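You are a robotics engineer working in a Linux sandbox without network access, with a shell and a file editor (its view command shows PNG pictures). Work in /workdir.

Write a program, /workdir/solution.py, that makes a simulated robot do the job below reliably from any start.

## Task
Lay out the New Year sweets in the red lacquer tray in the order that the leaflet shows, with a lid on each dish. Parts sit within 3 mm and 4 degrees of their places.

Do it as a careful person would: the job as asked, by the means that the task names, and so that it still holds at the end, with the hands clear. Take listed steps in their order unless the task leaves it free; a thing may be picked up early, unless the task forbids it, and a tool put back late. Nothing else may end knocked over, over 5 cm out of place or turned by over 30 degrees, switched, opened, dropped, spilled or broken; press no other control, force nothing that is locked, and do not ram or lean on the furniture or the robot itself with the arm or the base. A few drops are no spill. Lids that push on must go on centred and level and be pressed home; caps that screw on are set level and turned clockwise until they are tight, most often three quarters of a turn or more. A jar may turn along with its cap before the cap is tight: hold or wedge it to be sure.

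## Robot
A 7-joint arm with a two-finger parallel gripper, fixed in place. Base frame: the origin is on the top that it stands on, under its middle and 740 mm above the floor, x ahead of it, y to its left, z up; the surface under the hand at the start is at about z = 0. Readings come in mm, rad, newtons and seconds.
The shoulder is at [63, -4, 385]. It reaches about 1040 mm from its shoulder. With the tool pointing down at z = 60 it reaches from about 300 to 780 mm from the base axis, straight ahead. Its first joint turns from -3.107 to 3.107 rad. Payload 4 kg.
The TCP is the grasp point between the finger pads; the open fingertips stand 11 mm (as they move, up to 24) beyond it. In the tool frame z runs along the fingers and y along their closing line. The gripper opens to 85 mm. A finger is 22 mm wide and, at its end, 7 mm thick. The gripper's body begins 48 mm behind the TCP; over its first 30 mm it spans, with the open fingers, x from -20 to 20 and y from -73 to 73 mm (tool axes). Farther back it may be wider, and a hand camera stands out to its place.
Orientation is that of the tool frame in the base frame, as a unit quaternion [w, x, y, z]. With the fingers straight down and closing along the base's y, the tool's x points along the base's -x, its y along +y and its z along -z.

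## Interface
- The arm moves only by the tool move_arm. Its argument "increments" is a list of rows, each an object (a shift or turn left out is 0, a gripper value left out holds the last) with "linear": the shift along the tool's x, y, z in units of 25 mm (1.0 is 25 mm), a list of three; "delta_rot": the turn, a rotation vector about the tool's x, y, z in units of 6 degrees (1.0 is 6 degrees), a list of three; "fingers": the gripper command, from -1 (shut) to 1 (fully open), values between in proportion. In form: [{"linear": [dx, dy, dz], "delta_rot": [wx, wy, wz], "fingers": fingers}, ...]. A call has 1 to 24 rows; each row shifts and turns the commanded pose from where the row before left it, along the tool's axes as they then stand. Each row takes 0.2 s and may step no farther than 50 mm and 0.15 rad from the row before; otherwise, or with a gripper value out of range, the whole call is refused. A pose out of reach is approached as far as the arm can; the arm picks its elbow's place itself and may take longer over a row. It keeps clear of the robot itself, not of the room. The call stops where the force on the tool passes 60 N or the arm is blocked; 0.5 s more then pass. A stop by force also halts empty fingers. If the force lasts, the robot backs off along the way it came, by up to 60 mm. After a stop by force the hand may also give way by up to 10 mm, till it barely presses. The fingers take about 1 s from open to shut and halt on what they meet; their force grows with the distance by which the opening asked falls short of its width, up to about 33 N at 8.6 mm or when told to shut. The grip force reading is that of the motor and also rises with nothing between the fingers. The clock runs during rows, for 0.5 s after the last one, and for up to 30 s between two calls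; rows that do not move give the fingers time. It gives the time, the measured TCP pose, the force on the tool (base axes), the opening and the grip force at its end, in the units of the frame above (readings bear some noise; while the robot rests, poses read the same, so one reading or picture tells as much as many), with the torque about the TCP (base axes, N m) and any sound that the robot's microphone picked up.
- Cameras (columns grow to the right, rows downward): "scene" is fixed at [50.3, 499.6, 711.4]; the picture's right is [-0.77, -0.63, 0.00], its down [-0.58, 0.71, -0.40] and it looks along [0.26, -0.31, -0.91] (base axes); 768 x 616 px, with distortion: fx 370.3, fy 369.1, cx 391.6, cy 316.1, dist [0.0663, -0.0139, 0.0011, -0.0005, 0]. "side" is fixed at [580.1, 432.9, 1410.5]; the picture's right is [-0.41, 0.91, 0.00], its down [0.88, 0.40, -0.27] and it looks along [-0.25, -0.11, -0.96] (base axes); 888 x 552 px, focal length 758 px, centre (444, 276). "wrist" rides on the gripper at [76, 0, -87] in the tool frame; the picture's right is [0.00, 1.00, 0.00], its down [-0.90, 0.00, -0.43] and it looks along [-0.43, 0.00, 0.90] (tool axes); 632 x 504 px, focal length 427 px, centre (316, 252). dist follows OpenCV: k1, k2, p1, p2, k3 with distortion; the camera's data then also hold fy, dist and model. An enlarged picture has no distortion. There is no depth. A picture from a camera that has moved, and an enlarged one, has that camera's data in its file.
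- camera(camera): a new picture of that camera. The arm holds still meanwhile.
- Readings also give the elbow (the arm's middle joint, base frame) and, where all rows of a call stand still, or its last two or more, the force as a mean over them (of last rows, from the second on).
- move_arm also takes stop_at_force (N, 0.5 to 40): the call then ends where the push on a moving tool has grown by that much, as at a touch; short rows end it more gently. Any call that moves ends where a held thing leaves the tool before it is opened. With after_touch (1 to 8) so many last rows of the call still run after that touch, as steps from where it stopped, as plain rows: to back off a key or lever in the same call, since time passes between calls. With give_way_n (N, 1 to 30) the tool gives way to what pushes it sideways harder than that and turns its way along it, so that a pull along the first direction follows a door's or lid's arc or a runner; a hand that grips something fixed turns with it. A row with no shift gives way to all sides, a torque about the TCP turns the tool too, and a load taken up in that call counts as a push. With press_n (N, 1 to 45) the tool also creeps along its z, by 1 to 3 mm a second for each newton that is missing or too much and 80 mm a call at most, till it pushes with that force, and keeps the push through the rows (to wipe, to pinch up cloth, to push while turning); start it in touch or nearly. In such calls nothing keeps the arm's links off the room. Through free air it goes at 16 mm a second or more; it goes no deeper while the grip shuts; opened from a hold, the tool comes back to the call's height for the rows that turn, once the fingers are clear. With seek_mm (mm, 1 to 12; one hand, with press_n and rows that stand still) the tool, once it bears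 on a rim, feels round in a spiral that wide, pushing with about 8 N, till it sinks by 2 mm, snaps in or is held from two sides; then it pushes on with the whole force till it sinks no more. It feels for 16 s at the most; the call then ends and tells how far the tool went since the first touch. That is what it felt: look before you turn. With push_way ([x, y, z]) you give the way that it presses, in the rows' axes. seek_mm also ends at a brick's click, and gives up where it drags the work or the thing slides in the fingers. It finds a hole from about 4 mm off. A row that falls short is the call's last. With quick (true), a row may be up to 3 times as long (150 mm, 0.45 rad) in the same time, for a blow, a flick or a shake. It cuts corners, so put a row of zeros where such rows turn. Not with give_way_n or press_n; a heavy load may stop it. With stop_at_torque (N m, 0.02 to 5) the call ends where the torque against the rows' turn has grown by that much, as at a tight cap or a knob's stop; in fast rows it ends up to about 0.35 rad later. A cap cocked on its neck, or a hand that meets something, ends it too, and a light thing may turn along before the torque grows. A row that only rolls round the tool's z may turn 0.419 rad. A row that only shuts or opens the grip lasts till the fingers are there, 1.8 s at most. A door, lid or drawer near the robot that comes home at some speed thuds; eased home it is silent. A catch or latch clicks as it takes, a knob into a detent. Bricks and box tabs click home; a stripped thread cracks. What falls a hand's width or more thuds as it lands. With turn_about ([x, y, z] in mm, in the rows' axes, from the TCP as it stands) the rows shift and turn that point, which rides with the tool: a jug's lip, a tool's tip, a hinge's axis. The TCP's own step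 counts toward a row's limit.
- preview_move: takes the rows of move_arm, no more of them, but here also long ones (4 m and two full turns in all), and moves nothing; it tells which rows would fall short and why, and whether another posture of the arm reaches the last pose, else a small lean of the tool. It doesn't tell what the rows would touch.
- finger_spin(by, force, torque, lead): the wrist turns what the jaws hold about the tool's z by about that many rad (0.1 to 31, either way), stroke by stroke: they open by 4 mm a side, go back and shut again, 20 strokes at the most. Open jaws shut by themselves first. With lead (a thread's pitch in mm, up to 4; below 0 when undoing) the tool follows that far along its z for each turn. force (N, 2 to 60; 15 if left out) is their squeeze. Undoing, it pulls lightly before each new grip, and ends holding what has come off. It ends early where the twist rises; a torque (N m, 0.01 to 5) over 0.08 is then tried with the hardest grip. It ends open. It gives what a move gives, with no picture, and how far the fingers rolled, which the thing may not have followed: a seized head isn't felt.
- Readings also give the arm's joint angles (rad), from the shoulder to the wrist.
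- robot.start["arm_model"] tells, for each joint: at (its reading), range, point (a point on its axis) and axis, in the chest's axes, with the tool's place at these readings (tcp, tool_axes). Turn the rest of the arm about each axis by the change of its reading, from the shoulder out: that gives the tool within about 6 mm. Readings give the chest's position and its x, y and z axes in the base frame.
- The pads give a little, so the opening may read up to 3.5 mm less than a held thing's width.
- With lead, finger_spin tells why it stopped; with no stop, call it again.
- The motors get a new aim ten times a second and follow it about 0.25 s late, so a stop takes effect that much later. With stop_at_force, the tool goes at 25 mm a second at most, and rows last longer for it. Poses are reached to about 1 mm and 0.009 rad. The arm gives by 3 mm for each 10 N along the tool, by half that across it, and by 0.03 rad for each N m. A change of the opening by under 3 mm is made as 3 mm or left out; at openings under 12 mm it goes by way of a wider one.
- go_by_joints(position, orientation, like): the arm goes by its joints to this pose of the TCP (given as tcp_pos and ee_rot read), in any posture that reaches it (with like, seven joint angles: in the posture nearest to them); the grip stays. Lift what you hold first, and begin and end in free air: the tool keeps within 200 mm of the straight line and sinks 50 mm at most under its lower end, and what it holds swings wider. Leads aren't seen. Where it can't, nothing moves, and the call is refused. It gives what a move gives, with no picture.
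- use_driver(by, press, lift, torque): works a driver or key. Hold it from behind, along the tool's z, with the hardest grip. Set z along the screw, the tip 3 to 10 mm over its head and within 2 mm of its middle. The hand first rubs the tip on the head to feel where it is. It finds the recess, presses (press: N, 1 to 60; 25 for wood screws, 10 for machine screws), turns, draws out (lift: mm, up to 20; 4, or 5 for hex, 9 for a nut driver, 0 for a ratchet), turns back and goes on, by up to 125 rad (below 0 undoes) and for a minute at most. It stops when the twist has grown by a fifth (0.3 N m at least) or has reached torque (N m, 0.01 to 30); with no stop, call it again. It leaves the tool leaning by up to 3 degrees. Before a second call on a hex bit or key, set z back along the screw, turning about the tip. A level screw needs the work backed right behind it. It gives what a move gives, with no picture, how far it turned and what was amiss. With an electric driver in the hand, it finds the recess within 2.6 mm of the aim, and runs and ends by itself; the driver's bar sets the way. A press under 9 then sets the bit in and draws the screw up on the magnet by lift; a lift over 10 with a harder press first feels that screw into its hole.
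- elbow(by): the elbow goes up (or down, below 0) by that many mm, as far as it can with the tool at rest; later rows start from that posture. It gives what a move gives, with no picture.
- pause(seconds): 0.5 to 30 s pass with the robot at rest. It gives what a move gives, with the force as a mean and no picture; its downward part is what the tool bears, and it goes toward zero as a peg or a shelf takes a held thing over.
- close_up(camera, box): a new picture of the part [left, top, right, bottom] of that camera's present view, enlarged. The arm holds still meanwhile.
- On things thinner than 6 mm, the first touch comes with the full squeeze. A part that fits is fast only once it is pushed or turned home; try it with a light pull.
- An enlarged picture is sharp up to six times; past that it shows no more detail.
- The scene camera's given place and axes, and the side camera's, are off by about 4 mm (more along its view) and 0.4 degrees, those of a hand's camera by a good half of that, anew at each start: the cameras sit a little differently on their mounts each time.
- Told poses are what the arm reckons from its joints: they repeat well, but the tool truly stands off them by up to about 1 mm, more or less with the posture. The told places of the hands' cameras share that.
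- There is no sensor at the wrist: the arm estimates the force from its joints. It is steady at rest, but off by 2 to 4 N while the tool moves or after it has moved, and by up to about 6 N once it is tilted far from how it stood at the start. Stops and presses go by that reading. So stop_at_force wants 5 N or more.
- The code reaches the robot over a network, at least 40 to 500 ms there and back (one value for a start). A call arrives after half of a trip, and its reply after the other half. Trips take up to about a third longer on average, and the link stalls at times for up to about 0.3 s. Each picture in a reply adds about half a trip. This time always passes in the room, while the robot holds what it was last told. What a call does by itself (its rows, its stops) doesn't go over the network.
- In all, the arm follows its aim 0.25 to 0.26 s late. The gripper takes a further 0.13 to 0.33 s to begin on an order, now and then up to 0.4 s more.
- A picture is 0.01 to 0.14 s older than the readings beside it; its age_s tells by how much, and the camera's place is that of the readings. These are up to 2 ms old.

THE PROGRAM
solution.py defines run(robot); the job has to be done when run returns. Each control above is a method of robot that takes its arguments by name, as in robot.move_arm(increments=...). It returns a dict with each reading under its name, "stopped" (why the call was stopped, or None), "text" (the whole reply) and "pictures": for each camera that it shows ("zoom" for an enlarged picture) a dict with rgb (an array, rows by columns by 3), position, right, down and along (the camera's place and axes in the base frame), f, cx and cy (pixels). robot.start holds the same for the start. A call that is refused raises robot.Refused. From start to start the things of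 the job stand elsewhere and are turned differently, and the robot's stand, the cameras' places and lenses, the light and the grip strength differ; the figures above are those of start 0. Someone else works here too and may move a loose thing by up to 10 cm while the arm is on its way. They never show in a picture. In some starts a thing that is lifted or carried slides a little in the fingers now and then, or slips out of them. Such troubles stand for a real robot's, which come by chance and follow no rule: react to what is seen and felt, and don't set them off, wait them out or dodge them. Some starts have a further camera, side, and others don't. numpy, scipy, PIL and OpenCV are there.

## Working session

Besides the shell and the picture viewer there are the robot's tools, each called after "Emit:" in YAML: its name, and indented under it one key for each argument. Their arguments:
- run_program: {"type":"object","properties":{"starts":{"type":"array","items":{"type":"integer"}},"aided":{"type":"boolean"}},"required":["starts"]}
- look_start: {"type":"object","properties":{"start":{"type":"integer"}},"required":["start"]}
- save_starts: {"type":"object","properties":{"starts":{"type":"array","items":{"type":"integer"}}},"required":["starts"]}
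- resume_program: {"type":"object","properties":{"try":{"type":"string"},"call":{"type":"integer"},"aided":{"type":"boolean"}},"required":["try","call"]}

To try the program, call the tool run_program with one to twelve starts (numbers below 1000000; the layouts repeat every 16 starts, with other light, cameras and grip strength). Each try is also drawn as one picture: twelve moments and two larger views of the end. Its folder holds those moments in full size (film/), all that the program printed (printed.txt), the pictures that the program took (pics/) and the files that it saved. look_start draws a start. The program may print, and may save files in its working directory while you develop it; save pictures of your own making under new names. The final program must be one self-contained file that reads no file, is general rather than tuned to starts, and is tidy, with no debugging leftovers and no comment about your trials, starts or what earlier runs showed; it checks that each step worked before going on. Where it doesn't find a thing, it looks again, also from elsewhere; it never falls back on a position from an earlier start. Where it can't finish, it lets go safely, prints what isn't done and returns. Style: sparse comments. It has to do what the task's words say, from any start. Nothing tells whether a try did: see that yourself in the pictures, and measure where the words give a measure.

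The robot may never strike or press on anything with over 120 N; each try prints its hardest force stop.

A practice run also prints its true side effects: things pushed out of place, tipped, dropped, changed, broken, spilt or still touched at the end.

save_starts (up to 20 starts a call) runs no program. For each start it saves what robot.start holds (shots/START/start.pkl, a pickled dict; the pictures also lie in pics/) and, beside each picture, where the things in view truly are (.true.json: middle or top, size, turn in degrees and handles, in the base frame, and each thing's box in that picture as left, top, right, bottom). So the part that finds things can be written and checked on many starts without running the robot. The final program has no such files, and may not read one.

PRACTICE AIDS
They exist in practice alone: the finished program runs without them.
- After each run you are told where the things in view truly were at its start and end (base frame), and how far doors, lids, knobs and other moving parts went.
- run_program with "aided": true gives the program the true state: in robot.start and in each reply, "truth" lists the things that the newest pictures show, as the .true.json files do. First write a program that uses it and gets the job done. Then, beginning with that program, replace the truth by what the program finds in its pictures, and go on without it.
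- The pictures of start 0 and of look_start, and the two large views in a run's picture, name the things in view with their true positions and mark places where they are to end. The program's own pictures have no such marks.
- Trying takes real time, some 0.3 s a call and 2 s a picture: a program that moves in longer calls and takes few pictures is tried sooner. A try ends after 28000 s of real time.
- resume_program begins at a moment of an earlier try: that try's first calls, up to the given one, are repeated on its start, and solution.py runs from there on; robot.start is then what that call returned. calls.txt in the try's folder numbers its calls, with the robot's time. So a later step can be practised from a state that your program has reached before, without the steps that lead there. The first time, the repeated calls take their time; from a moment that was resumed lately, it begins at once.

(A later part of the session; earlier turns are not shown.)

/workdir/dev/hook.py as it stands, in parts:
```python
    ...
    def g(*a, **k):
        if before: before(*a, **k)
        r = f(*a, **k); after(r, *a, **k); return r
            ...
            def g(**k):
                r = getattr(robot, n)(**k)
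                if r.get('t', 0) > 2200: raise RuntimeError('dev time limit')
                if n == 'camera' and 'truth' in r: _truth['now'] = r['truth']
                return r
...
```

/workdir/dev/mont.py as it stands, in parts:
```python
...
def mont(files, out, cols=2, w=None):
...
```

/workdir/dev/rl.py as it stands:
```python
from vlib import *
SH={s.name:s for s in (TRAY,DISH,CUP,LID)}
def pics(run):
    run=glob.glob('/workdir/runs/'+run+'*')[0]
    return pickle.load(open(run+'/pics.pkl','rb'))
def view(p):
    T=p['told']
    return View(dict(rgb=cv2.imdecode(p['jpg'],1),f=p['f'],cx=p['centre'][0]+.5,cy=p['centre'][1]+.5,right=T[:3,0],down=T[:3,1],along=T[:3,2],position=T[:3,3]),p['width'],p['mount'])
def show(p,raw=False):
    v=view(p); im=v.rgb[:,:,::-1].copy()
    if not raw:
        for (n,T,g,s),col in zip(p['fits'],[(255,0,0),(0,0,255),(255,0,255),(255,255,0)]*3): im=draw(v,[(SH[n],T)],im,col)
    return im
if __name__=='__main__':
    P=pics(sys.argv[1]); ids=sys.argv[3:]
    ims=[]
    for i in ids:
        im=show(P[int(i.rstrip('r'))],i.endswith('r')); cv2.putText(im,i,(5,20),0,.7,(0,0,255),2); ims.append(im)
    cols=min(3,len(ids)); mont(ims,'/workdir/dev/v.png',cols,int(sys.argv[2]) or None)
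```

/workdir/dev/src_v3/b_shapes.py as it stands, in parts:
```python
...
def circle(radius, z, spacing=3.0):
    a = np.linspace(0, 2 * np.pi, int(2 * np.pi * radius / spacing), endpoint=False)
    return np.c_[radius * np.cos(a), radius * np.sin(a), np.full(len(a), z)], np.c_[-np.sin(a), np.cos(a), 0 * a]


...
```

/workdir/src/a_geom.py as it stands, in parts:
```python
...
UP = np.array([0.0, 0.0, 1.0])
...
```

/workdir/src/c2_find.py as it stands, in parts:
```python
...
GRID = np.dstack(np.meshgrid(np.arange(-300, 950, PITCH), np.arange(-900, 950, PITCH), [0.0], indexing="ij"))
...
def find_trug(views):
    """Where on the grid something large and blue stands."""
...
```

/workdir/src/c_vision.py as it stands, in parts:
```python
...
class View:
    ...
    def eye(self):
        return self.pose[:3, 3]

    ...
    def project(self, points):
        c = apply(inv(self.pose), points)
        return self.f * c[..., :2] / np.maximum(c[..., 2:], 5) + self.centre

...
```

View /workdir/runs/023_start65/film.png

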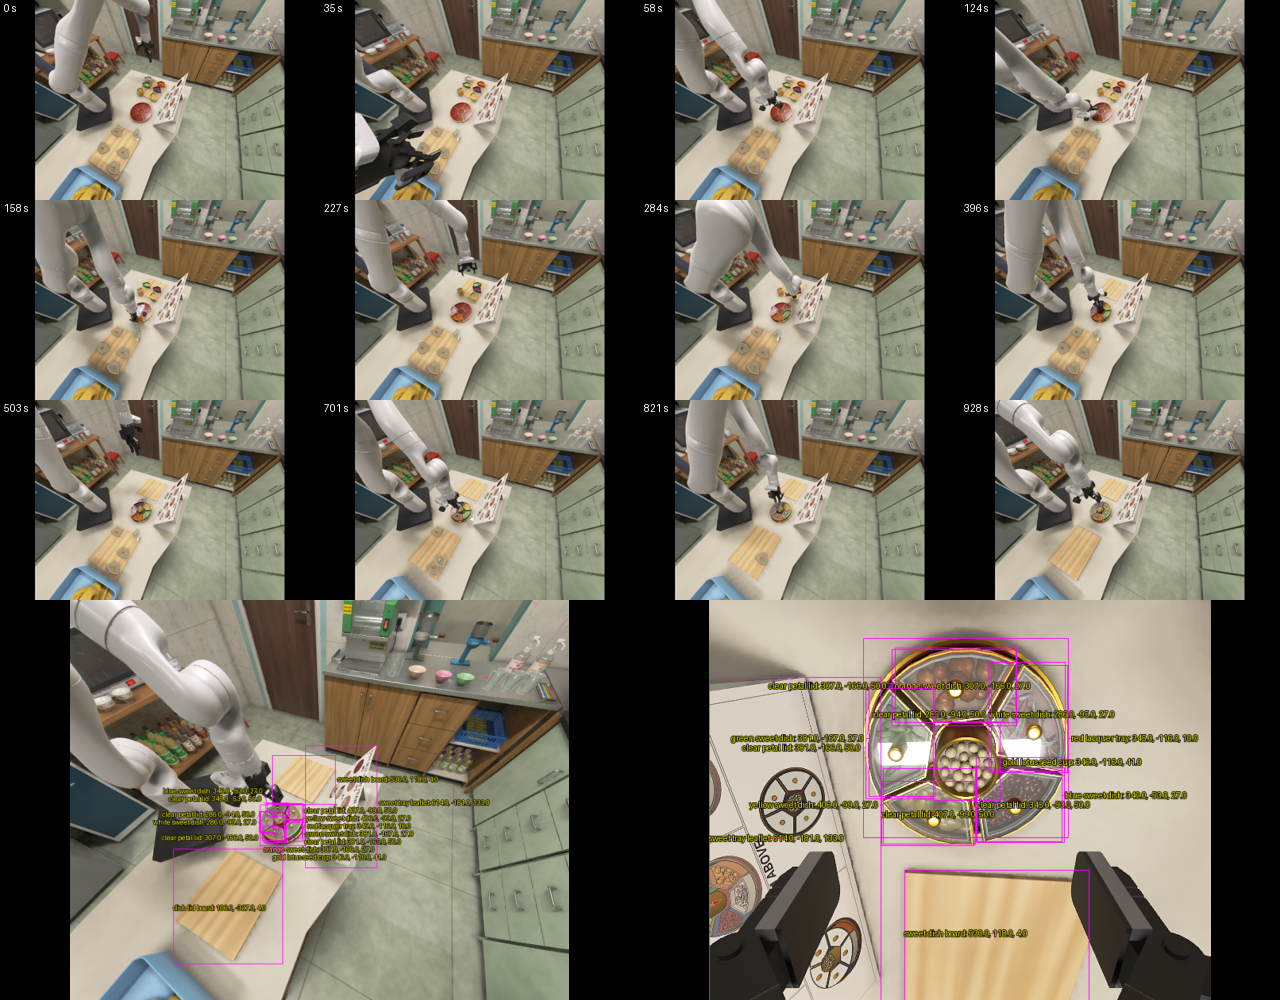

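```bash
cd /workdir/dev && cat > w8.py <<'E'
from rl import *
ims=[]
for run in sys.argv[1:]:
    P=pics(run); V=[view(p) for p in P[:13]]
    m=find_trug(V); g=GRID[m]
    print(run,m.sum()*9,g[:,:2].min(0) if len(g) else None,g[:,:2].max(0) if len(g) else None)
    v=V[-1] if V[-1].eye[1]<0 else V[0]; im=v.rgb[:,:,::-1].copy()
    for p in v.project(g+86*UP)[::7]:
        if np.abs(p).max()<2000: cv2.circle(im,tuple(p.astype(int)),1,(0,0,255),-1)
    cv2.putText(im,run,(5,30),0,1,(0,0,255),2); ims.append(im)
mont(ims,'/workdir/dev/v.png',4,380)
E
python w8.py 023_start65 021_start103 021_start230 021_start233 021_start238 021_start217 021_start221 021_start218 018_start105 018_start99 018_start96 022_start63; awk '/^    mv/{t=substr($3,2)+0; if (t>505 && t<690) print} /^DROP|^SEEK/{print}' ../runs/023_start65/log.txt | sed 's/  */ /g' | cut -c1-150 | tail -42
```

```text
023_start65 40680 [-186. -702.] [ 117. -354.]
021_start103 66609 [ 189. -480.] [ 480. -252.]
021_start230 36072 [-162. -633.] [ 180. -294.]
021_start233 63594 [ 192. -483.] [ 483. -255.]
021_start238 42696 [-186. -708.] [ 117. -357.]
021_start217 67923 [ 192. -480.] [ 486. -252.]
021_start221 63963 [ 192. -426.] [ 483. -201.]
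021_start218 45774 [-186. -708.] [ 117. -354.]
018_start105 64188 [ 186. -480.] [ 480. -252.]
018_start99 44262 [-162. -633.] [ 189. -291.]
018_start96 67869 [ 189. -429.] [ 483. -201.]
022_start63 67680 [ 135. -477.] [ 429. -249.]
 mv n2 t537 [ 254.6 -291.1 64.5] miss [ 0.2 -1.3 0.3] [-0.1 0.2 -0.1] F [ 0. -2. -0.] w 30.4 q [-0.5 -0.9 2.6] 
 mv n7 t539 [ 251.5 -292. 44.3] miss [ 0.1 0.5 -0. ] [-0.1 0.2 -0.2] F [ 1. -3. 0.] w 30.4 q [-0.5 -0.9 2.6] 
 mv n1 t540 [ 251.5 -291.9 44.2] miss [ 0. 0.2 -0.1] [-0.2 -0.4 -0. ] F [ 2. -2. 0.] w 13.1 q [-0.5 -0.9 2.6] 
 mv n5 t542 [ 251.4 -291.7 74.3] miss [-0.1 0.2 0.1] [-0.2 -0.1 -0. ] F [-1. -1. -2.] w 13.1 q [-0.4 -0.9 2.6] 
 mv n6 t545 [ 251.4 -292.3 161.2] miss [-0. -0.6 0.8] [-0.1 -0.2 -0. ] F [ 2. -1. -0.] w 13.1 q [-0.1 -0.8 2.4] 
 mv n25 t552 [ 328.7 -295.7 160.3] miss [-0.3 0.6 -0.1] [-0.2 0.1 0.2] F [ 2. -2. 1.] w 13.1 q [ 0. -0.9 -0.3] 
 mv n5 t555 [ 328.5 -297.7 115.2] miss [-0.5 -1.4 1.8] [-0.5 0.1 0.3] F [ 2. -1. 1.] w 13.1 q [ 0. -0.9 -0.3] 
DROP lid [ 353.46 -269.57 122.09 -160.92 116.98] [-1.44 1.49 0.03 1.28 -0.89 1.8 -0.26]
 mv n1 t557 [ 328.5 -298.5 116.2] miss [-0.1 -1.1 1.4] [-0.4 -0.2 0.2] F [ 2. -2. 1.] w 42.5 q [ 0. -0.9 -0.3] 
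 mv n7 t559 [ 295.9 -335.9 117.3] miss [ 0.5 -0.2 0.1] [-0.3 -0.1 0.1] F [ 2. -2. 0.] w 42.5 q [-0. -0.8 -0.4] 
 mv n1 t560 [ 295.9 -336.1 117.3] miss [ 0.1 -0.2 0. ] [-0.3 -0. -0. ] F [ 2. -2. 0.] w 42.5 q [-0. -0.8 -0.4] 
 mv n1 t561 [ 295.7 -336.1 117. ] miss [-0.2 -0. -0.3] [0. 0.2 0.1] F [ 2. -2. 0.] w 52.4 q [-0. -0.8 -0.4] 
 mv n4 t562 [ 283.4 -350.9 118.2] miss [0.9 0.2 0.6] [-0.1 0.1 0.2] F [ 2. -2. -0.] w 52.4 q [-0.1 -0.7 -0.4] 
 mv n6 t565 [ 282.3 -349.2 155.7] miss [-0.9 1.7 -2.4] [ 0.5 0.1 -0.1] F [ 1. -1. 0.] w 52.4 q [-0.1 -0.8 -0.4] 
SEEK lid [ 353.46 -269.57 122.09 -160.92 116.98] gone {} pics 76 cpu 717
 mv n10 t591 [ 90.4 -430.9 113.6] miss [-0.3 -0.1 -0.5] [ 0. -0.2 -0.3] F [-1. -1. -0.] w 30.1 q [-0.1 -0.3 2.6] 
 mv n7 t596 [ 142.9 -383.9 69.4] miss [ 0.2 0.3 -0.2] [ 0.1 -0.1 -0.3] F [-1. -1. -0.] w 30.1 q [-0.1 -0.4 2.6] 
 mv n2 t600 [ 142.4 -384.4 63.4] miss [-0.5 -0.5 0.6] [ 0.1 -0.1 0. ] F [ 0. -1. -1.] w 30.1 q [-0.1 -0.3 2.6] 
 mv n7 t602 [ 142.8 -384. 42.7] miss [-0.1 -0.1 0.2] [ 0.1 -0.1 0. ] F [ 1. -2. 0.] w 30.1 q [-0.1 -0.3 2.7] 
 mv n1 t603 [ 142.9 -383.7 43.2] miss [0.1 0.3 0.5] [-0.4 0.1 0. ] F [ 1. -1. 1.] w 13.7 q [-0.1 -0.3 2.7] 
 mv n5 t605 [ 142.5 -383.4 72.7] miss [-0.4 0.4 -0.4] [-0.3 0.2 0. ] F [ 0. -2. -1.] w 13.7 q [-0.1 -0.3 2.6] 
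 mv n6 t607 [ 143. -383.1 160.1] miss [ 0.4 0.4 -0.3] [0.3 0.3 0. ] F [ 0. -1. -1.] w 13.7 q [-0.1 -0.3 2.6] 
 mv n16 t611 [ 199.5 -366.8 160.4] miss [ 1.1 -0.1 -0. ] [ 0. -0. 0.3] F [ 3. -1. -3.] w 13.7 q [1. 0.1 1. ] 
 mv n5 t616 [ 197.8 -367.3 113.3] miss [-0.6 -0.6 -0.1] [ 0.2 -0. 0.2] F [ 2. -2. -2.] w 13.7 q [0.2 1. 0.1] 
DROP lid [ 168.29 -390.67 119.5 -141.24 117.26] [-0.28 1.46 0.2 1.69 0.96 1.38 0.11]
 mv n1 t618 [ 197.8 -367.3 113.2] miss [-0.1 -0.1 -0.1] [0.1 0.1 0.1] F [ 2. -2. -2.] w 41.9 q [0.2 1. 0.1] heard: thud
 mv n7 t620 [ 236.8 -335.8 114.5] miss [-0.2 0.5 0.2] [0.1 0. 0. ] F [ 3. -3. -3.] w 41.9 q [0.2 0.9 0.2] 
 mv n1 t620 [ 236.8 -335.8 114.5] miss [-0. 0.1 0. ] [ 0.1 -0.1 0. ] F [ 3. -3. -2.] w 41.9 q [0.2 0.9 0.2] 
 mv n1 t622 [ 236.7 -335.9 114.4] miss [-0.1 -0.1 -0.1] [ 0. -0. 0.] F [ 3. -3. -2.] w 52.0 q [0.2 0.9 0.2] 
 mv n4 t623 [ 253.5 -323.4 114.5] miss [ 1.1 0.1 -0.4] [ 0. -0. 0.] F [ 2. -2. -3.] w 52.0 q [0.1 0.9 0.2] 
 mv n6 t625 [ 252.9 -323.8 154.6] miss [-0.4 -0.4 0. ] [-0. 0.1 -0. ] F [ 2. -2. -2.] w 52.0 q [0.1 0.9 0.2] 
SEEK lid [ 168.29 -390.67 119.5 -141.24 117.26] gone {} pics 82 cpu 780
 mv n36 t657 [388.8 26.7 140.9] miss [-0.2 1. -0.7] [-0.1 -0.1 0.2] F [ 2. -3. -2.] w 30.4 q [-0.7 1.1 0.1] 
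 mv n7 t665 [389.5 24.7 64.7] miss [-0.1 -0.7 -0.2] [ 0. -0. -0.] F [ 2. -2. -2.] w 30.4 q [-0.2 1. 0.1] 
 mv n2 t670 [388.6 22.3 59.5] miss [-0.7 0.1 0.3] [-0.4 0.1 -0.1] F [ 1. -2. -1.] w 30.4 q [-0.2 1. 0.1] 
 mv n7 t672 [388.4 14. 41.2] miss [-0.2 0.3 0.4] [ 0.1 -0.1 -0.1] F [ 2. -1. -1.] w 30.4 q [-0.1 1. 0.1] 
 mv n1 t673 [389.5 13.4 41.1] miss [ 1.1 -0.5 -0. ] [ 0.1 -0.1 -0.1] F [ 1. -1. -1.] w 14.0 q [-0.1 1. 0.1] 
 mv n5 t675 [388.8 13.2 71.5] miss [-0.5 -0.3 0.4] [ 0. -0. -0.] F [ 1. -2. -2.] w 14.0 q [-0.2 1. 0.2] 
 mv n3 t676 [389.1 13.1 101.7] miss [ 0.2 -0.2 -0.7] [ 0.1 0. -0.1] F [ 2. -2. -2.] w 14.0 q [-0.2 0.9 0.2] 
 mv n32 t684 [ 337.3 -141.7 125.8] miss [-0. 0.4 0.2] [0.3 0.5 0.2] F [ 1. -2. 0.] w 14.0 q [ 0.4 -0.6 -1.4] 
 mv n4 t687 [ 307.1 -165.5 125.4] miss [ 0.1 -0.1 -0.4] [ 0. -0. 0.1] F [ 1. -0. 1.] w 14.0 q [ 0.3 -0.6 -1.2] 
 mv n4 t689 [ 306.6 -165.3 98. ] miss [-0.4 0.1 -0.8] [ 0. -0. 0.1] F [ 1. -1. -0.] w 14.0 q [ 0.2 -0.7 -1.2] 
```

View /workdir/dev/v.png

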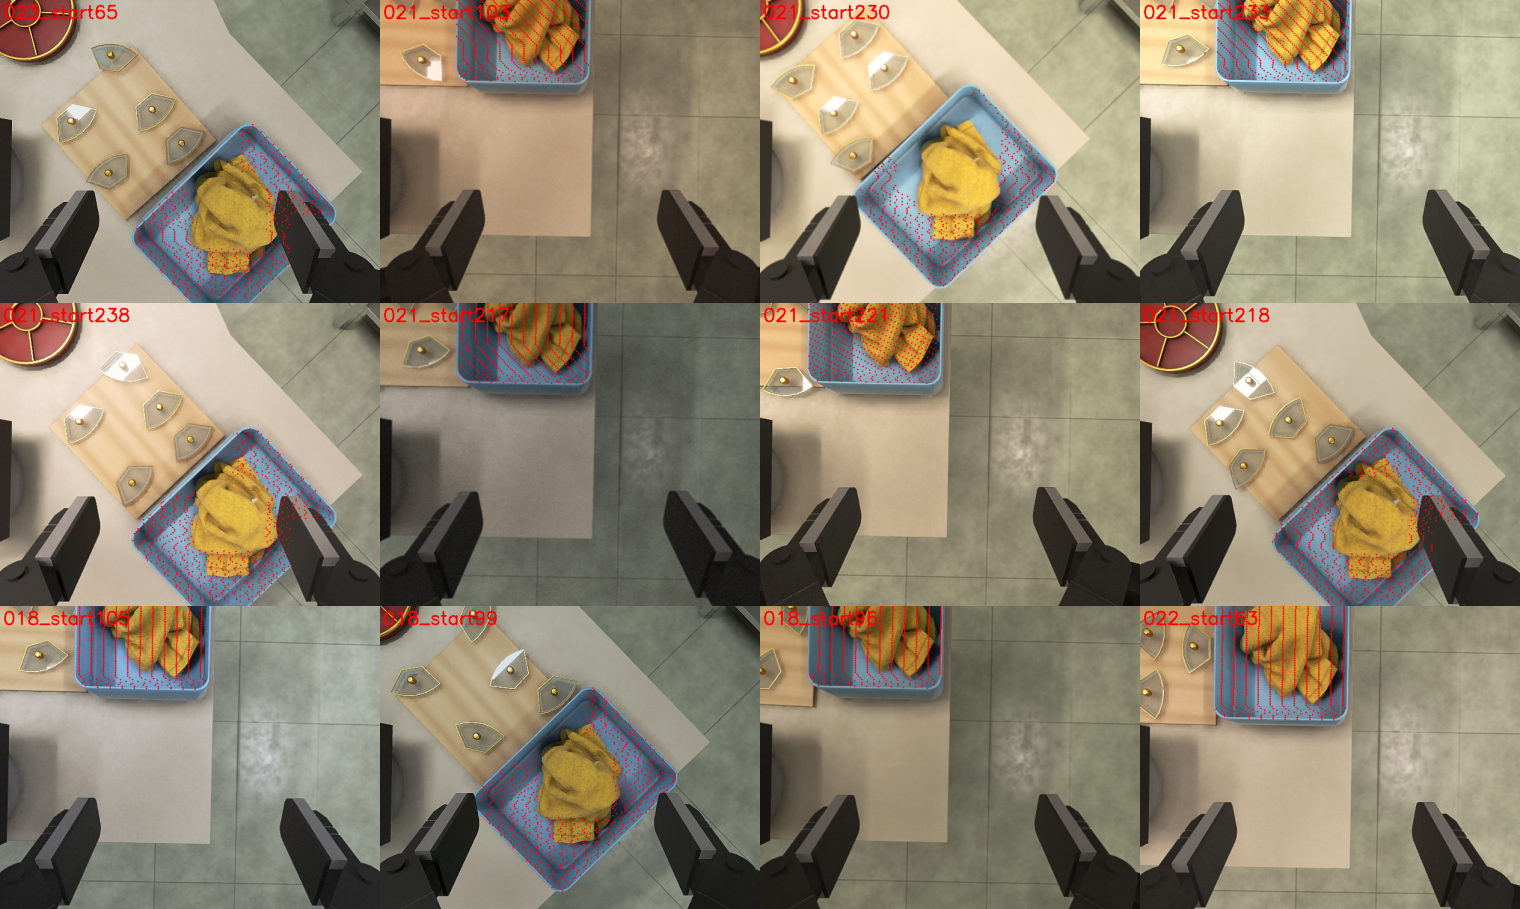

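```bash
cd /workdir && ls . dev src runs | head -120 && cat dev/build.sh && wc -l src/* && cat dev/w8.py
```

```text
.:
dev
pics
runs
shots
solution.py
src
start0

dev:
a1.py
ba.pkl
build.sh
cases.pkl
chaos.py
chaos2.py
chaos3.py
chaos4.py
col.pkl
collect.py
exlib.py
exp1.py
exp2.py
exp3.py
f1.py
f2.py
f3.py
f4.py
f5.py
fits.pkl
fromtruth.py
hints.pkl
hook.py
lids.pkl
m0.png
m1.png
m2.png
m3.png
mont.py
moved.py
names.py
p1.py
p2.py
p3.py
probe.py
rl.py
s1.py
s2.py
s3.py
s4.py
s5.py
s6.py
s7.py
s8.py
s9.py
shapefit.py
src_v1
src_v2
src_v3
t1.py
t2.py
t3.py
t4.py
t5.py
truth.py
u1.py
u2.py
u3.py
v.png
v2.png
vlib.py
w.png
w1.py
w2.py
w3.py
w4.py
w5.py
w6.py
w7.py
w8.py
wb.pkl

runs:
002_start2
003_start0
004_start0
005_start2
005_start4
006_start17
006_start18
006_start19
006_start22
006_start24
006_start26
006_start31
007_start0
008_start16
009_start31
009_start33
009_start34
009_start35
010_start0
011_start47
011_start48
012_start47
013_start47
014_start47
015_start49
015_start50
015_start52
015_start53
016_start16
016_start35
016_start49
016_start53
017_start49
017_start52
017_start53
018_start102
#!/bin/bash
cd /workdir
cat src/a_geom.py src/b_shapes.py src/c_vision.py src/c2_find.py src/d_arm.py src/e_plan.py src/f_job.py > solution.py
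[ "$1" = final ] || cat dev/hook.py >> solution.py
python -m pyflakes solution.py 2>/dev/null || python -c "import ast;ast.parse(open('solution.py').read())"
  103 src/a_geom.py
  138 src/b_shapes.py
  196 src/c2_find.py
  306 src/c_vision.py
  159 src/d_arm.py
  117 src/e_plan.py
  534 src/f_job.py
 1553 total
from rl import *
ims=[]
for run in sys.argv[1:]:
    P=pics(run); V=[view(p) for p in P[:13]]
    m=find_trug(V); g=GRID[m]
    print(run,m.sum()*9,g[:,:2].min(0) if len(g) else None,g[:,:2].max(0) if len(g) else None)
    v=V[-1] if V[-1].eye[1]<0 else V[0]; im=v.rgb[:,:,::-1].copy()
    for p in v.project(g+86*UP)[::7]:
        if np.abs(p).max()<2000: cv2.circle(im,tuple(p.astype(int)),1,(0,0,255),-1)
    cv2.putText(im,run,(5,30),0,1,(0,0,255),2); ims.append(im)
mont(ims,'/workdir/dev/v.png',4,380)
```

```bash
cd /workdir && cat src/a_geom.py src/b_shapes.py src/c_vision.py
```

```text
"""Lays out the New Year sweets in the lacquer tray as the leaflet shows and puts a lid on each dish.

Lengths are in mm and angles in rad. Poses are 4x4 matrices, in the base frame unless named otherwise.
A part's origin is the middle of its underside; a petal's x axis points at its curved side.
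"""
from collections import Counter
from contextlib import suppress
from dataclasses import dataclass
from itertools import product

import cv2
import numpy as np
from scipy import fft, ndimage
from scipy.optimize import linear_sum_assignment
from scipy.spatial.transform import Rotation

# The leaflet's steps: white at the front, the others anticlockwise from it; then the cup, then the lids.
ORDER = ("white", "orange", "green", "yellow", "blue")

FIFTH = 2 * np.pi / 5
UP = np.array([0.0, 0.0, 1.0])
DOWN = np.diag([-1.0, 1.0, -1.0, 1.0])


class Trouble(Exception):
    """A step went wrong and may be tried again."""


# ---------------------------------------------------------------- geometry

def frame(pos=(0, 0, 0), turn=(0, 0, 0)):
    T = np.eye(4)
    T[:3, :3] = cv2.Rodrigues(np.array(turn, float))[0]
    T[:3, 3] = pos
    return T


def spin(angle):
    return frame(turn=(0, 0, angle))


def inv(T):
    return np.linalg.inv(T)


def apply(T, points):
    return np.asarray(points, float) @ T[:3, :3].T + T[:3, 3]


def rotvec(T):
    return Rotation.from_matrix(T[:3, :3]).as_rotvec()


def unit(v):
    return v / (np.linalg.norm(v, axis=-1, keepdims=True) + 1e-12)


def wrap(angle, period=2 * np.pi):
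    return (angle + period / 2) % period - period / 2


def bearing(v):
    return np.arctan2(v[1], v[0])


def heading(angle):
    return np.array([np.cos(angle), np.sin(angle), 0.0])


def aiming(a, b):
    """The least turn that takes the direction a to the direction b."""
    axis = np.cross(unit(a), unit(b))
    return frame(turn=unit(axis) * np.arctan2(np.linalg.norm(axis), unit(a) @ unit(b)))


def yaw(T):
    return np.arctan2(T[1, 0] - T[0, 1], T[0, 0] + T[1, 1])


def tilt(T):
    return np.arccos(np.clip(T[2, 2], -1, 1))


def gap(A, B):
    """Horizontal distance between two poses."""
    return np.linalg.norm(A[:2, 3] - B[:2, 3])


def raised(T, dz):
    return frame((0, 0, dz)) @ T


def stepped(T, step):
    """T shifted by step[:3] and turned about its origin by step[3:], in base axes."""
    out = frame(turn=step[3:]) @ T
    out[:3, 3] = T[:3, 3] + step[:3]
    return out


def offset(A, B):
    """The step that takes pose A to pose B."""
    return np.r_[B[:3, 3] - A[:3, 3], rotvec(B @ inv(A))]


# ---------------------------------------------------------------- shapes of the parts

TRAY_HEIGHT, TRAY_FLOOR, SLOT_RADIUS = 20.0, 10.0, 63.0
DISH_HEIGHT, DISH_WIDTH = 34.0, 57.0
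CUP_HEIGHT, CUP_RADIUS = 62.0, 27.9
LID_HEIGHT, LID_LIP, LID_PLATE, KNOB_RADIUS = 23.0, 5.0, 7.2, 7.0
BOARD_TOP = 8.0
CREASE, RIM, GOLD, PALE = range(4)


def normals(corners):
    """The outward direction of each side of an anticlockwise polygon."""
    return unit(np.roll(corners, -1, 0) - corners)[:, ::-1] * (1, -1)


def petal(inset=0.0):
    """Corners of a dish or lid, anticlockwise: six chords of the outer arc, then the inner flat."""
    a = np.linspace(-0.598, 0.598, 7)
    corners = np.r_[np.c_[91.8 * np.cos(a) - 63.25, 91.8 * np.sin(a)], [[-28.55, 21.65], [-28.55, -21.65]]]
    out = normals(corners)
    before = np.roll(out, 1, 0)
    return corners - inset * (out + before) / (1 + (out * before).sum(1))[:, None]


def line(a, b, spacing=3.0):
    """Points along an edge, and its direction at each."""
    a, b = np.array(a, float), np.array(b, float)
    n = max(2, int(np.linalg.norm(b - a) / spacing))
    return a + (b - a) * ((np.arange(n) + 0.7) / (n + 0.4))[:, None], np.tile(unit(b - a), (n, 1))


def polygon(corners, z, spacing=3.0):
    sides = [line((*a, z), (*b, z), spacing) for a, b in zip(corners, np.roll(corners, -1, 0))]
    return tuple(np.concatenate(x) for x in zip(*sides))


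def circle(radius, z, spacing=3.0):
    a = np.linspace(0, 2 * np.pi, int(2 * np.pi * radius / spacing), endpoint=False)
    return np.c_[radius * np.cos(a), radius * np.sin(a), np.full(len(a), z)], np.c_[-np.sin(a), np.cos(a), 0 * a]


def edge(curve, kind=CREASE, half=0.0, side=0):
    """Rows of point, direction, kind, half width and side (1: seen from outside only, -1: from inside only)."""
    return np.c_[curve[0], curve[1], np.tile([kind, half, side], (len(curve[0]), 1))]


@dataclass
class Shape:
    name: str
    rows: np.ndarray
    outline: tuple
    height: float
    good: float
    period: float = 2 * np.pi
    barrel: tuple = None
    walls: np.ndarray = None
    flank: np.ndarray = None

    def __post_init__(self):
        self.rim = frame(UP * self.outline[0][:, 2].mean())
        self.middle = frame(UP * self.height / 2)
        self.flip = frame(UP * self.height, (np.pi, 0, 0))
        self.body = np.concatenate([self.outline[0][::3] * (1, 1, 0) + z * UP for z in (0, self.rim[2, 3] + 1)])

    def steepness(self, eye):
        """The sine of the angle from which an eye point, in the part's frame, looks down on its top."""
        return unit(eye - self.rim[:3, 3])[2]

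    def hides(self, points, eye):
        """Which points lie behind this part's body, or behind a lid's frame; all are given in the part's frame."""
        out = normals(self.walls)
        if self.name == "lid":
            through = points + (eye - points) * (LID_PLATE - points[:, 2:]) / (eye[2] - points[:, 2:])
            inset = ((out * self.walls).sum(1) - through[:, :2] @ out.T).min(1)
            return (inset > -2.5) & (inset < 8) & (points[:, 2] < LID_LIP + 1)
        faces = np.r_[np.c_[out, 0 * out[:, 0]], [UP, -UP]]
        room = np.r_[(out * self.walls).sum(1) + 1, self.height + 1, 0] - points @ faces.T
        rate = (eye - points) @ faces.T + 1e-9
        enter = np.where(rate < 0, room / rate, 0).max(1)
        leave = np.where(rate > 0, room / rate, 1).min(1)
        return np.maximum(enter, 0) < leave

    def edges(self, eye):
        """The edges that show from this eye point, given in the part's frame."""
        def facing(rows):
            return (np.cross(rows[:, 3:6], UP) * unit(eye - rows[:, :3])).sum(1)

        steep, shown = self.steepness(eye), []
        if steep > 0.3 or self.flank is None:
            shown.append(self.rows[(self.rows[:, 8] == 0) | (facing(self.rows) * self.rows[:, 8] > 0.12)])
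        else:
            shown.append(self.flank[(facing(self.flank) > 0.05) | ((eye[2] - self.flank[:, 2]) * (self.flank[:, 2] - 1) > 0)])
        if self.barrel and np.hypot(*eye[:2]) > self.barrel[0] + 35:
            radius, low, high = self.barrel
            for sign in (-1, 1):
                foot = radius * heading(bearing(eye) + sign * np.arccos(radius / np.hypot(*eye[:2])))
                shown.append(edge(line(foot + low * UP, foot + high * UP)))
        elif not self.barrel and self.walls is not None and abs(steep) < 0.55:
            front = ((eye[:2] - self.walls) * normals(self.walls)).sum(1) > 0
            shown += [edge(line((*c, 0), (*c, self.height))) for c in self.walls[front != np.roll(front, 1)]]
        return np.concatenate(shown)


def make_tray():
    rows = [edge(circle(96.8, 19.8, 5), GOLD, 1.7), edge(circle(30.9, 16.7), GOLD, 1.75)]
    for k in range(5):
        d = heading((k + 0.5) * FIFTH)
        rows.append(edge(line(35 * d + 16.0 * UP, 89 * d + 16.0 * UP), GOLD, 1.45))
    rows = np.concatenate(rows)
    return Shape("tray", rows, (rows[:, :3], rows[:, 3:6]), TRAY_HEIGHT, 0.75, FIFTH)


def make_dish():
    rim = polygon(petal(1.6), DISH_HEIGHT - 0.9)
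    rows = [edge(rim, RIM, 1.3), edge(polygon(petal(0.15), 0, 4), side=1)]
    flank = np.concatenate([edge(polygon(petal(0.15), z, 4)) for z in (0, DISH_HEIGHT)])
    return Shape("dish", np.concatenate(rows), rim, DISH_HEIGHT, 0.9, walls=petal(), flank=flank)


def make_cup():
    rim = circle(26.4, CUP_HEIGHT - 2)
    rows = [edge(rim, GOLD, 1.6), edge(circle(CUP_RADIUS, 0.3), side=1)]
    walls = circle(CUP_RADIUS, 0, 11)[0][:, :2]
    flank = np.concatenate([edge(circle(CUP_RADIUS, z)) for z in (0.3, CUP_HEIGHT - 0.3)])
    return Shape("cup", np.concatenate(rows), rim, CUP_HEIGHT, 0.78, 0.0, (CUP_RADIUS, 6, CUP_HEIGHT - 8), walls, flank)


def make_lid():
    rim = polygon(petal(1.05), LID_PLATE)
    rows = [edge(rim, GOLD, 1.0), edge(polygon(petal(5.0), LID_LIP, 4), PALE, 0.8),
            edge(circle(KNOB_RADIUS - 0.5, LID_HEIGHT - 2.2, 2), side=-1)]
    return Shape("lid", np.concatenate(rows), rim, LID_HEIGHT, 0.88, barrel=(KNOB_RADIUS, 9, 19), walls=petal())


TRAY, DISH, CUP, LID = make_tray(), make_dish(), make_cup(), make_lid()

SHAPES = {**dict.fromkeys(ORDER, DISH), "cup": CUP, "lid": LID}

# ---------------------------------------------------------------- seeing

CAMERA = np.array([[0, -0.9023, -0.4311, 75.8], [1, 0, 0, 0], [0, -0.4311, 0.9023, -86.9], [0, 0, 0, 1]])
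# How far a fit may stray in x, y, z and about them.
FREE, LOOSE, LEVEL = (30, 30, 30, 0.5, 0.5, 0.5), (30, 30, 8, 0.2, 0.2, 0.5), (30, 30, 8, 1e-4, 1e-4, 0.5)


def fingertip(width):
    """How far the fingertips stand beyond the TCP at this opening."""
    return np.sqrt(57 ** 2 - ((width - 12.6) / 2) ** 2) - 32.7


def finger_blocks(width):
    """Corners of convex blocks that cover the fingers, in the tool frame."""
    w, tip = width / 2, fingertip(width)
    pad = list(product((-11, 11), (w, w + 7.5), (tip - 38, tip)))
    back = list(product((-8, 8), (w + 7, w + 14), (tip - 38, tip - 6)))
    links = list(product((-15, 15), (w + 1, w + 19), (tip - 37,))) + list(product((-20, 20), (0.5 * w, w + 45), (tip - 66,)))
    knuckle = list(product((-14, 14), (w + 14, w + 42), (tip - 66, tip - 41)))
    return [np.array(block) * (1, side, 1) for block in (pad, back, links, knuckle) for side in (-1, 1)]


def lookup(image, uv):
    uv = uv.astype(np.float32)
    return cv2.remap(image, uv[..., 0], uv[..., 1], cv2.INTER_LINEAR)


def tint(rgb):
    return -np.diff(np.log(rgb + 8), axis=-1)


def yellowness(rgb):
    return (rgb[..., 1] - rgb[..., 2]) / (rgb[..., 1] + rgb[..., 2] + 30)


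@dataclass
class Match:
    """Edge points of a part against a picture: the misses in mm and how they change with the poses."""
    miss: np.ndarray
    weight: np.ndarray
    by_part: np.ndarray
    by_camera: np.ndarray
    hit: np.ndarray
    share: float


class View:
    """A picture of the hand's camera; mount is that camera's deviation from its told place."""

    def __init__(self, picture, width, mount):
        self.rgb = picture["rgb"]
        self.image = cv2.GaussianBlur(self.rgb.astype(np.float32), (0, 0), 0.6)
        self.f, self.centre = picture["f"], np.array([picture["cx"], picture["cy"]]) - 0.5
        axes = Rotation.from_matrix(np.c_[picture["right"], picture["down"], picture["along"]])
        self.told = frame(picture["position"], axes.as_rotvec())
        self.tool = self.told @ inv(CAMERA)
        self.width = width
        self.calibrate(mount)
        # The grey fingers show the colour cast of the light and the camera.
        self.cast = np.median(tint(self.image[cv2.erode(1 - self.free, np.ones((41, 41), np.uint8)) > 0]), 0)

    def calibrate(self, mount):
        self.mount = mount
        self.free = np.zeros(self.rgb.shape[:2], np.uint8)
        self.free[3:-3, 3:-3] = 1
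        for block in finger_blocks(self.width):
            hull = cv2.convexHull(self.project(apply(self.tool, block)).round().astype(np.int32))
            cv2.fillConvexPoly(self.free, hull, 0)
        self.free = cv2.erode(self.free, np.ones((7, 7), np.uint8))

    @property
    def pose(self):
        return self.told @ self.mount

    @property
    def eye(self):
        return self.pose[:3, 3]

    @property
    def focus(self):
        """Where the middle of the picture lies on the table."""
        return self.eye - self.pose[:3, 2] * self.eye[2] / self.pose[2, 2]

    def project(self, points):
        c = apply(inv(self.pose), points)
        return self.f * c[..., :2] / np.maximum(c[..., 2:], 5) + self.centre

    def rays(self, uv):
        return unit(np.c_[(uv - self.centre) / self.f, np.ones(len(uv))]) @ self.pose[:3, :3].T

    def shows(self, points):
        return lookup(self.free, self.project(points)[None])[0] > 0

    def colours(self, points):
        return lookup(self.image, self.project(points)[None])[0]

    def tint_at(self, points):
        """The tint at these points, leaving out glare."""
        colours = self.colours(points[self.shows(points)])
        bright = colours.max(1)
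        return tint(np.median(colours[bright <= max(230, np.percentile(bright, 20))], 0)) - self.cast

    def match(self, shape, pose, spread, others=()):
        """Looks across each edge of the part for the likeliest picture edge within a few times spread."""
        rows = shape.edges(apply(inv(pose), self.eye))
        points = apply(pose, rows[:, :3])
        seen = self.shows(points)
        for body, at in others:
            seen &= ~body.hides(apply(inv(at), points), apply(inv(at), self.eye))
        if seen.sum() < 12:
            return None
        rows, points = rows[seen], points[seen]
        way, kind = rows[:, 3:6] @ pose[:3, :3].T, rows[:, 6]
        local = apply(inv(self.pose), points)
        scale = self.f / local[:, 2]
        uv = self.project(points)
        along = unit(self.project(points + way) - uv)
        across = along[:, ::-1] * (-1, 1)
        outward = ((self.project(points + np.cross(way, pose[:3, 2])) - uv) * across).sum(1)
        half = np.hypot(rows[:, 7] * np.where((kind == RIM) | (kind == PALE), outward, scale), 0.6) * (kind != CREASE)

        reach = int(max(2.5 * spread, 3.0) * scale.mean()) + 2
        steps = np.arange(-reach, reach + 1.0)

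        def profile(shift):
            at = uv[:, None] + across[:, None] * (steps + np.reshape(shift, (-1, 1)))[..., None]
            return sum(lookup(self.image, at + k * along[:, None]) for k in (-1.5, 0, 1.5)) / 3

        left, right = (np.linalg.norm(profile(s * half + 0.8) - profile(s * half - 0.8), axis=2) for s in (-1, 1))
        slope = np.sqrt((left + 4) * (right + 4)) - 4
        if (kind == PALE).any():
            ridge = 2 * profile(0)[..., 2] - profile(half + 1.2)[..., 2] - profile(-half - 1.2)[..., 2]
            slope = np.where(kind[:, None] == PALE, np.maximum(ridge, 0), slope)
        strength = slope / (slope + 20)
        if (kind == GOLD).any():
            beside = np.maximum(yellowness(profile(half + 1.5)), yellowness(profile(-half - 1.5)))
            gilt = np.clip(0.6 + 5 * (yellowness(profile(0)) - beside), 0.3, 1.2)
            strength *= np.where(kind[:, None] == GOLD, gilt, 1)
        if (kind == RIM).any():
            top, inside = profile(0).max(2), profile(-np.sign(outward) * (half + 1.5)).max(2)
            strength *= np.where(kind[:, None] == RIM, np.clip(0.8 + 3 * (top - inside) / (top + inside + 30), 0.35, 1.1), 1)
        peak = np.zeros(slope.shape, bool)
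        peak[:, 1:-1] = (slope[:, 1:-1] > slope[:, :-2]) & (slope[:, 1:-1] >= slope[:, 2:])
        mm = steps / scale[:, None]
        window = np.exp(-0.5 * (mm / max(spread, 0.8 / scale.mean())) ** 2)
        k, i = np.clip((strength * peak * window).argmax(1), 1, len(steps) - 2), np.arange(len(uv))
        a, b, c = (np.log(slope[i, k + d] + 4) for d in (-1, 0, 1))
        miss = (steps[k] + np.clip(0.5 * (a - c) / np.minimum(a - 2 * b + c, -1e-6), -0.5, 0.5)) / scale
        weight = strength[i, k] * peak[i, k]
        rival = (strength * (np.abs(mm) < 3)).max(1)
        hit = np.clip(weight / np.maximum(rival, 0.3), 0, 1) * (np.abs(miss) < 0.35 + 0.5 / scale)

        pull = np.c_[across, -(across * local[:, :2]).sum(1) / local[:, 2]]
        world = pull @ self.pose[:3, :3].T
        return Match(miss, weight / (1.1 + 2.2 / scale) ** 2, np.c_[world, np.cross(points - pose[:3, 3], world)],
                     -np.c_[pull, np.cross(local, pull)], hit, seen.mean())


def robust_step(jacobian, miss, weight, spread, drift, sigmas):
    """Least squares step with outliers damped, held to a prior that lies drift away."""
    step = np.zeros(jacobian.shape[1])
    stiff = 1 / np.asarray(sigmas, float) ** 2
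    for width in (2.0, 1.0, 0.7):
        w = weight / (1 + ((miss - jacobian @ step) / (width * spread)) ** 2) ** 2
        step = np.linalg.solve(jacobian.T @ (jacobian * w[:, None]) + np.diag(stiff), jacobian.T @ (w * miss) + stiff * drift)
    return step


@dataclass
class Fit:
    pose: np.ndarray
    score: float = 0.0
    share: float = 0.0


def fit(shape, start, views, spread, sigmas, prior=None, others=()):
    """Draws a part's edges onto those in the views. sigmas tell how far it may stray from prior."""
    pose, prior = start, start if prior is None else prior
    spreads = [spread]
    while spreads[-1] > 0.5:
        spreads.append(max(0.5, spreads[-1] * 0.7))
    for s in [spread] + spreads + [0.5, None]:
        found = [m for m in (v.match(shape, pose, s or 0.5, others) for v in views) if m]
        if not found:
            return Fit(pose)
        if s:
            stacked = (np.concatenate([getattr(m, key) for m in found]) for key in ("by_part", "miss", "weight"))
            pose = stepped(pose, robust_step(*stacked, s, offset(pose, prior), sigmas))
    return Fit(pose, np.concatenate([m.hit for m in found]).mean(), max(m.share for m in found))


def best_of(fits):
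    return max(fits, key=lambda f: f.score)


def levelled(T):
    return frame(T[:3, 3]) @ spin(yaw(T))


def refine(shape, guesses, views, spread, sigmas, prior=None, others=(), tries=12):
    """The best fit from the guesses and from scattered starts, as false edges lie close to the true ones."""
    best = best_of(fit(shape, g, views, spread, sigmas, prior, others) for g in guesses)
    prior = best.pose if prior is None else prior
    chance = np.random.default_rng(0)
    for k in range(8 * tries):
        if k >= tries and best.score > shape.good:
            break
        size = spread * (0.3, 0.6, 1.0)[k % 3]
        shift = chance.normal(0, 1.3, 3) + chance.normal(0, 2) * unit(best.pose[:3, 3] - views[0].eye)
        nudge = np.clip(size * np.r_[shift, chance.normal(0, (0.045, 0.045, 0.015))], np.multiply(sigmas, -2), np.multiply(sigmas, 2))
        start = stepped(best.pose @ shape.rim, nudge) @ inv(shape.rim)
        best = best_of([best, fit(shape, start, views, max(size, 1.0), sigmas, prior, others)])
    return best


def settle(shape, guesses, views, spread, others=()):
    """Fits a part that rests on something; it counts as level unless a tilt fits clearly better."""
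    free = refine(shape, guesses, views, spread, LOOSE, None, others)
    level = levelled(free.pose @ shape.rim) @ inv(shape.rim)
    level = refine(shape, [level], views, 1.5, LEVEL, None, others, 2)
    return level if level.score > free.score - 0.04 else free


def track(shape, guess, view, sigmas, others=(), loose=LOOSE):
    """Fits a part close to the guess, unless it fits clearly better elsewhere."""
    near = best_of(fit(shape, guess, [view], spread, sigmas, guess, others) for spread in (0.7, 1.2, 2.0))
    if near.score > shape.good:
        return near
    far = refine(shape, [guess], [view], 3, loose, guess, others, 6)
    # A tray cannot turn on the spot: that would be a false match of its few dividers in view.
    return far if far.score > near.score + 0.12 and (shape is not TRAY or gap(far.pose, near.pose) > 2) else near


def calibrate(pose, views, mount):
    """Finds the camera's true mount (changed in place) and the tray's pose from views all round the tray."""
    sigmas = np.r_[[3.0] * 3, [0.005] * 3, 50, 50, 0.3, 0.001, 0.001, 1]
    level = frame(pose[:3, 3] * (1, 1, 0)) @ spin(yaw(pose))
    for s in (4, 3, 2, 2, 1.4, 1, 0.7, 0.5, 0.5):
        found = [m for m in (v.match(TRAY, pose, s) for v in views) if m]
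        jacobian = np.concatenate([np.c_[m.by_camera, m.by_part] for m in found])
        miss, weight = (np.concatenate([getattr(m, key) for m in found]) for key in ("miss", "weight"))
        step = robust_step(jacobian, miss, weight / 2.6, s, np.r_[-offset(np.eye(4), mount), offset(pose, level)], sigmas)
        mount[:] = mount @ frame(step[:3], step[3:6])
        pose = stepped(pose, step[6:])
    return Fit(pose, np.concatenate([m.hit for m in found]).mean(), 1.0)


class EdgeMap:
    """The picture's edges as they would lie on the x-y plane of a frame, made ready for laying stencils on them."""

    def __init__(self, view, plane, half, size, pitch, known=()):
        self.pitch, self.border = pitch, int(size / pitch) + 2
        axis = np.arange(-half - self.border * pitch, half + (self.border + 0.5) * pitch, pitch)
        self.grid = apply(plane, np.dstack(np.meshgrid(axis, axis, [0.0], indexing="ij")))
        uv, free = view.project(self.grid), view.free.copy()
        scale = view.f / np.linalg.norm(view.eye - plane[:3, 3])
        for shape, pose in known:
            for point in view.project(apply(pose, shape.edges(apply(inv(pose), view.eye))[:, :3])):
                cv2.circle(free, point.round().astype(int), round(2 * scale), 0, -1)
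        image = lookup(cv2.GaussianBlur(view.image, (0, 0), max(0.4 * pitch * scale, 0.3)), uv)
        slope = cv2.Sobel(image, cv2.CV_32F, 0, 1) + 1j * cv2.Sobel(image, cv2.CV_32F, 1, 0)
        tensor = (slope ** 2).sum(2) / 64
        power = np.sqrt(np.abs(tensor))
        tensor = ndimage.gaussian_filter((lookup(free, uv) > 0) * tensor / (power * (power + 8) + 1e-6), 0.8)
        self.spectrum = fft.fft2(tensor.astype(np.complex64), [fft.next_fast_len(len(image))] * 2)

    def scan(self, points, ways, angles, count):
        """The best places for these edge points, each with its score and the best of the angles to turn them by."""
        turned = (points[:, 0] + 1j * points[:, 1]) * np.exp(1j * angles[:, None]) / self.pitch
        stencils = np.zeros((len(angles), *self.spectrum.shape), np.complex64)
        where = np.arange(len(angles))[:, None], turned.real.round().astype(int), turned.imag.round().astype(int)
        length = np.hypot(*ways.T[:2])
        np.add.at(stencils, where, -np.exp(2j * (bearing(ways.T) + angles[:, None])) * length / length.sum())
        inner = slice(self.border, len(self.grid) - self.border)
        scores = fft.ifft2(self.spectrum * fft.fft2(stencils).conj()).real[:, inner, inner]
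        best = scores.max(0)
        peaks = np.argwhere(best == ndimage.maximum_filter(best, int(14 / self.pitch)))
        peaks = sorted(map(tuple, peaks), key=lambda p: -best[p])[:count]
        return [(self.grid[inner, inner][p], angles[scores[:, p[0], p[1]].argmax()], best[p]) for p in peaks]


def search(view, shape, foot, centre, half, count, pitch=1.5):
    """Level poses near centre, with the underside at foot, at which the part's outline fits the picture best."""
    size = 1.1 * np.abs(shape.outline[0][:, :2]).max()
    edges = EdgeMap(view, frame((*centre[:2], foot)) @ shape.rim, half, size, pitch)
    found = edges.scan(*shape.outline, np.arange(0, shape.period + 1e-3, 2.1 * pitch / size), count)
    return [Fit(frame((*at[:2], foot)) @ spin(angle), score) for at, angle, score in found]


def search_tipped(view, shape, centre, half, known, pitch=1.8):
    """Poses of any tilt, with the part's middle about as far away as centre, at which its edges fit the picture."""
    sight = view.eye - centre
    plane = frame(centre) @ aiming(UP, sight)
    edges, found = EdgeMap(view, plane, half, 58, pitch, known), []
    for slant in np.linspace(0, np.pi, 11):
        if shape is LID and abs(np.cos(slant)) < 0.4:
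            continue
        for side in np.linspace(0, shape.period, 1 + int(3 * shape.period * np.sin(slant)), endpoint=False):
            posed = frame(turn=(0, slant, 0)) @ spin(side) @ inv(shape.middle)
            rows = shape.edges(apply(inv(posed), np.linalg.norm(sight) * UP))
            points = apply(posed, rows[:, :3])
            points /= 1 - points[:, 2:] / np.linalg.norm(sight)
            for at, angle, score in edges.scan(points, rows[:, 3:6] @ posed[:3, :3].T, np.arange(0, 2 * np.pi, 0.13), 2):
                found.append(Fit(frame(at) @ aiming(sight, view.eye - at) @ aiming(UP, sight) @ spin(angle) @ posed, score))
    return found
```

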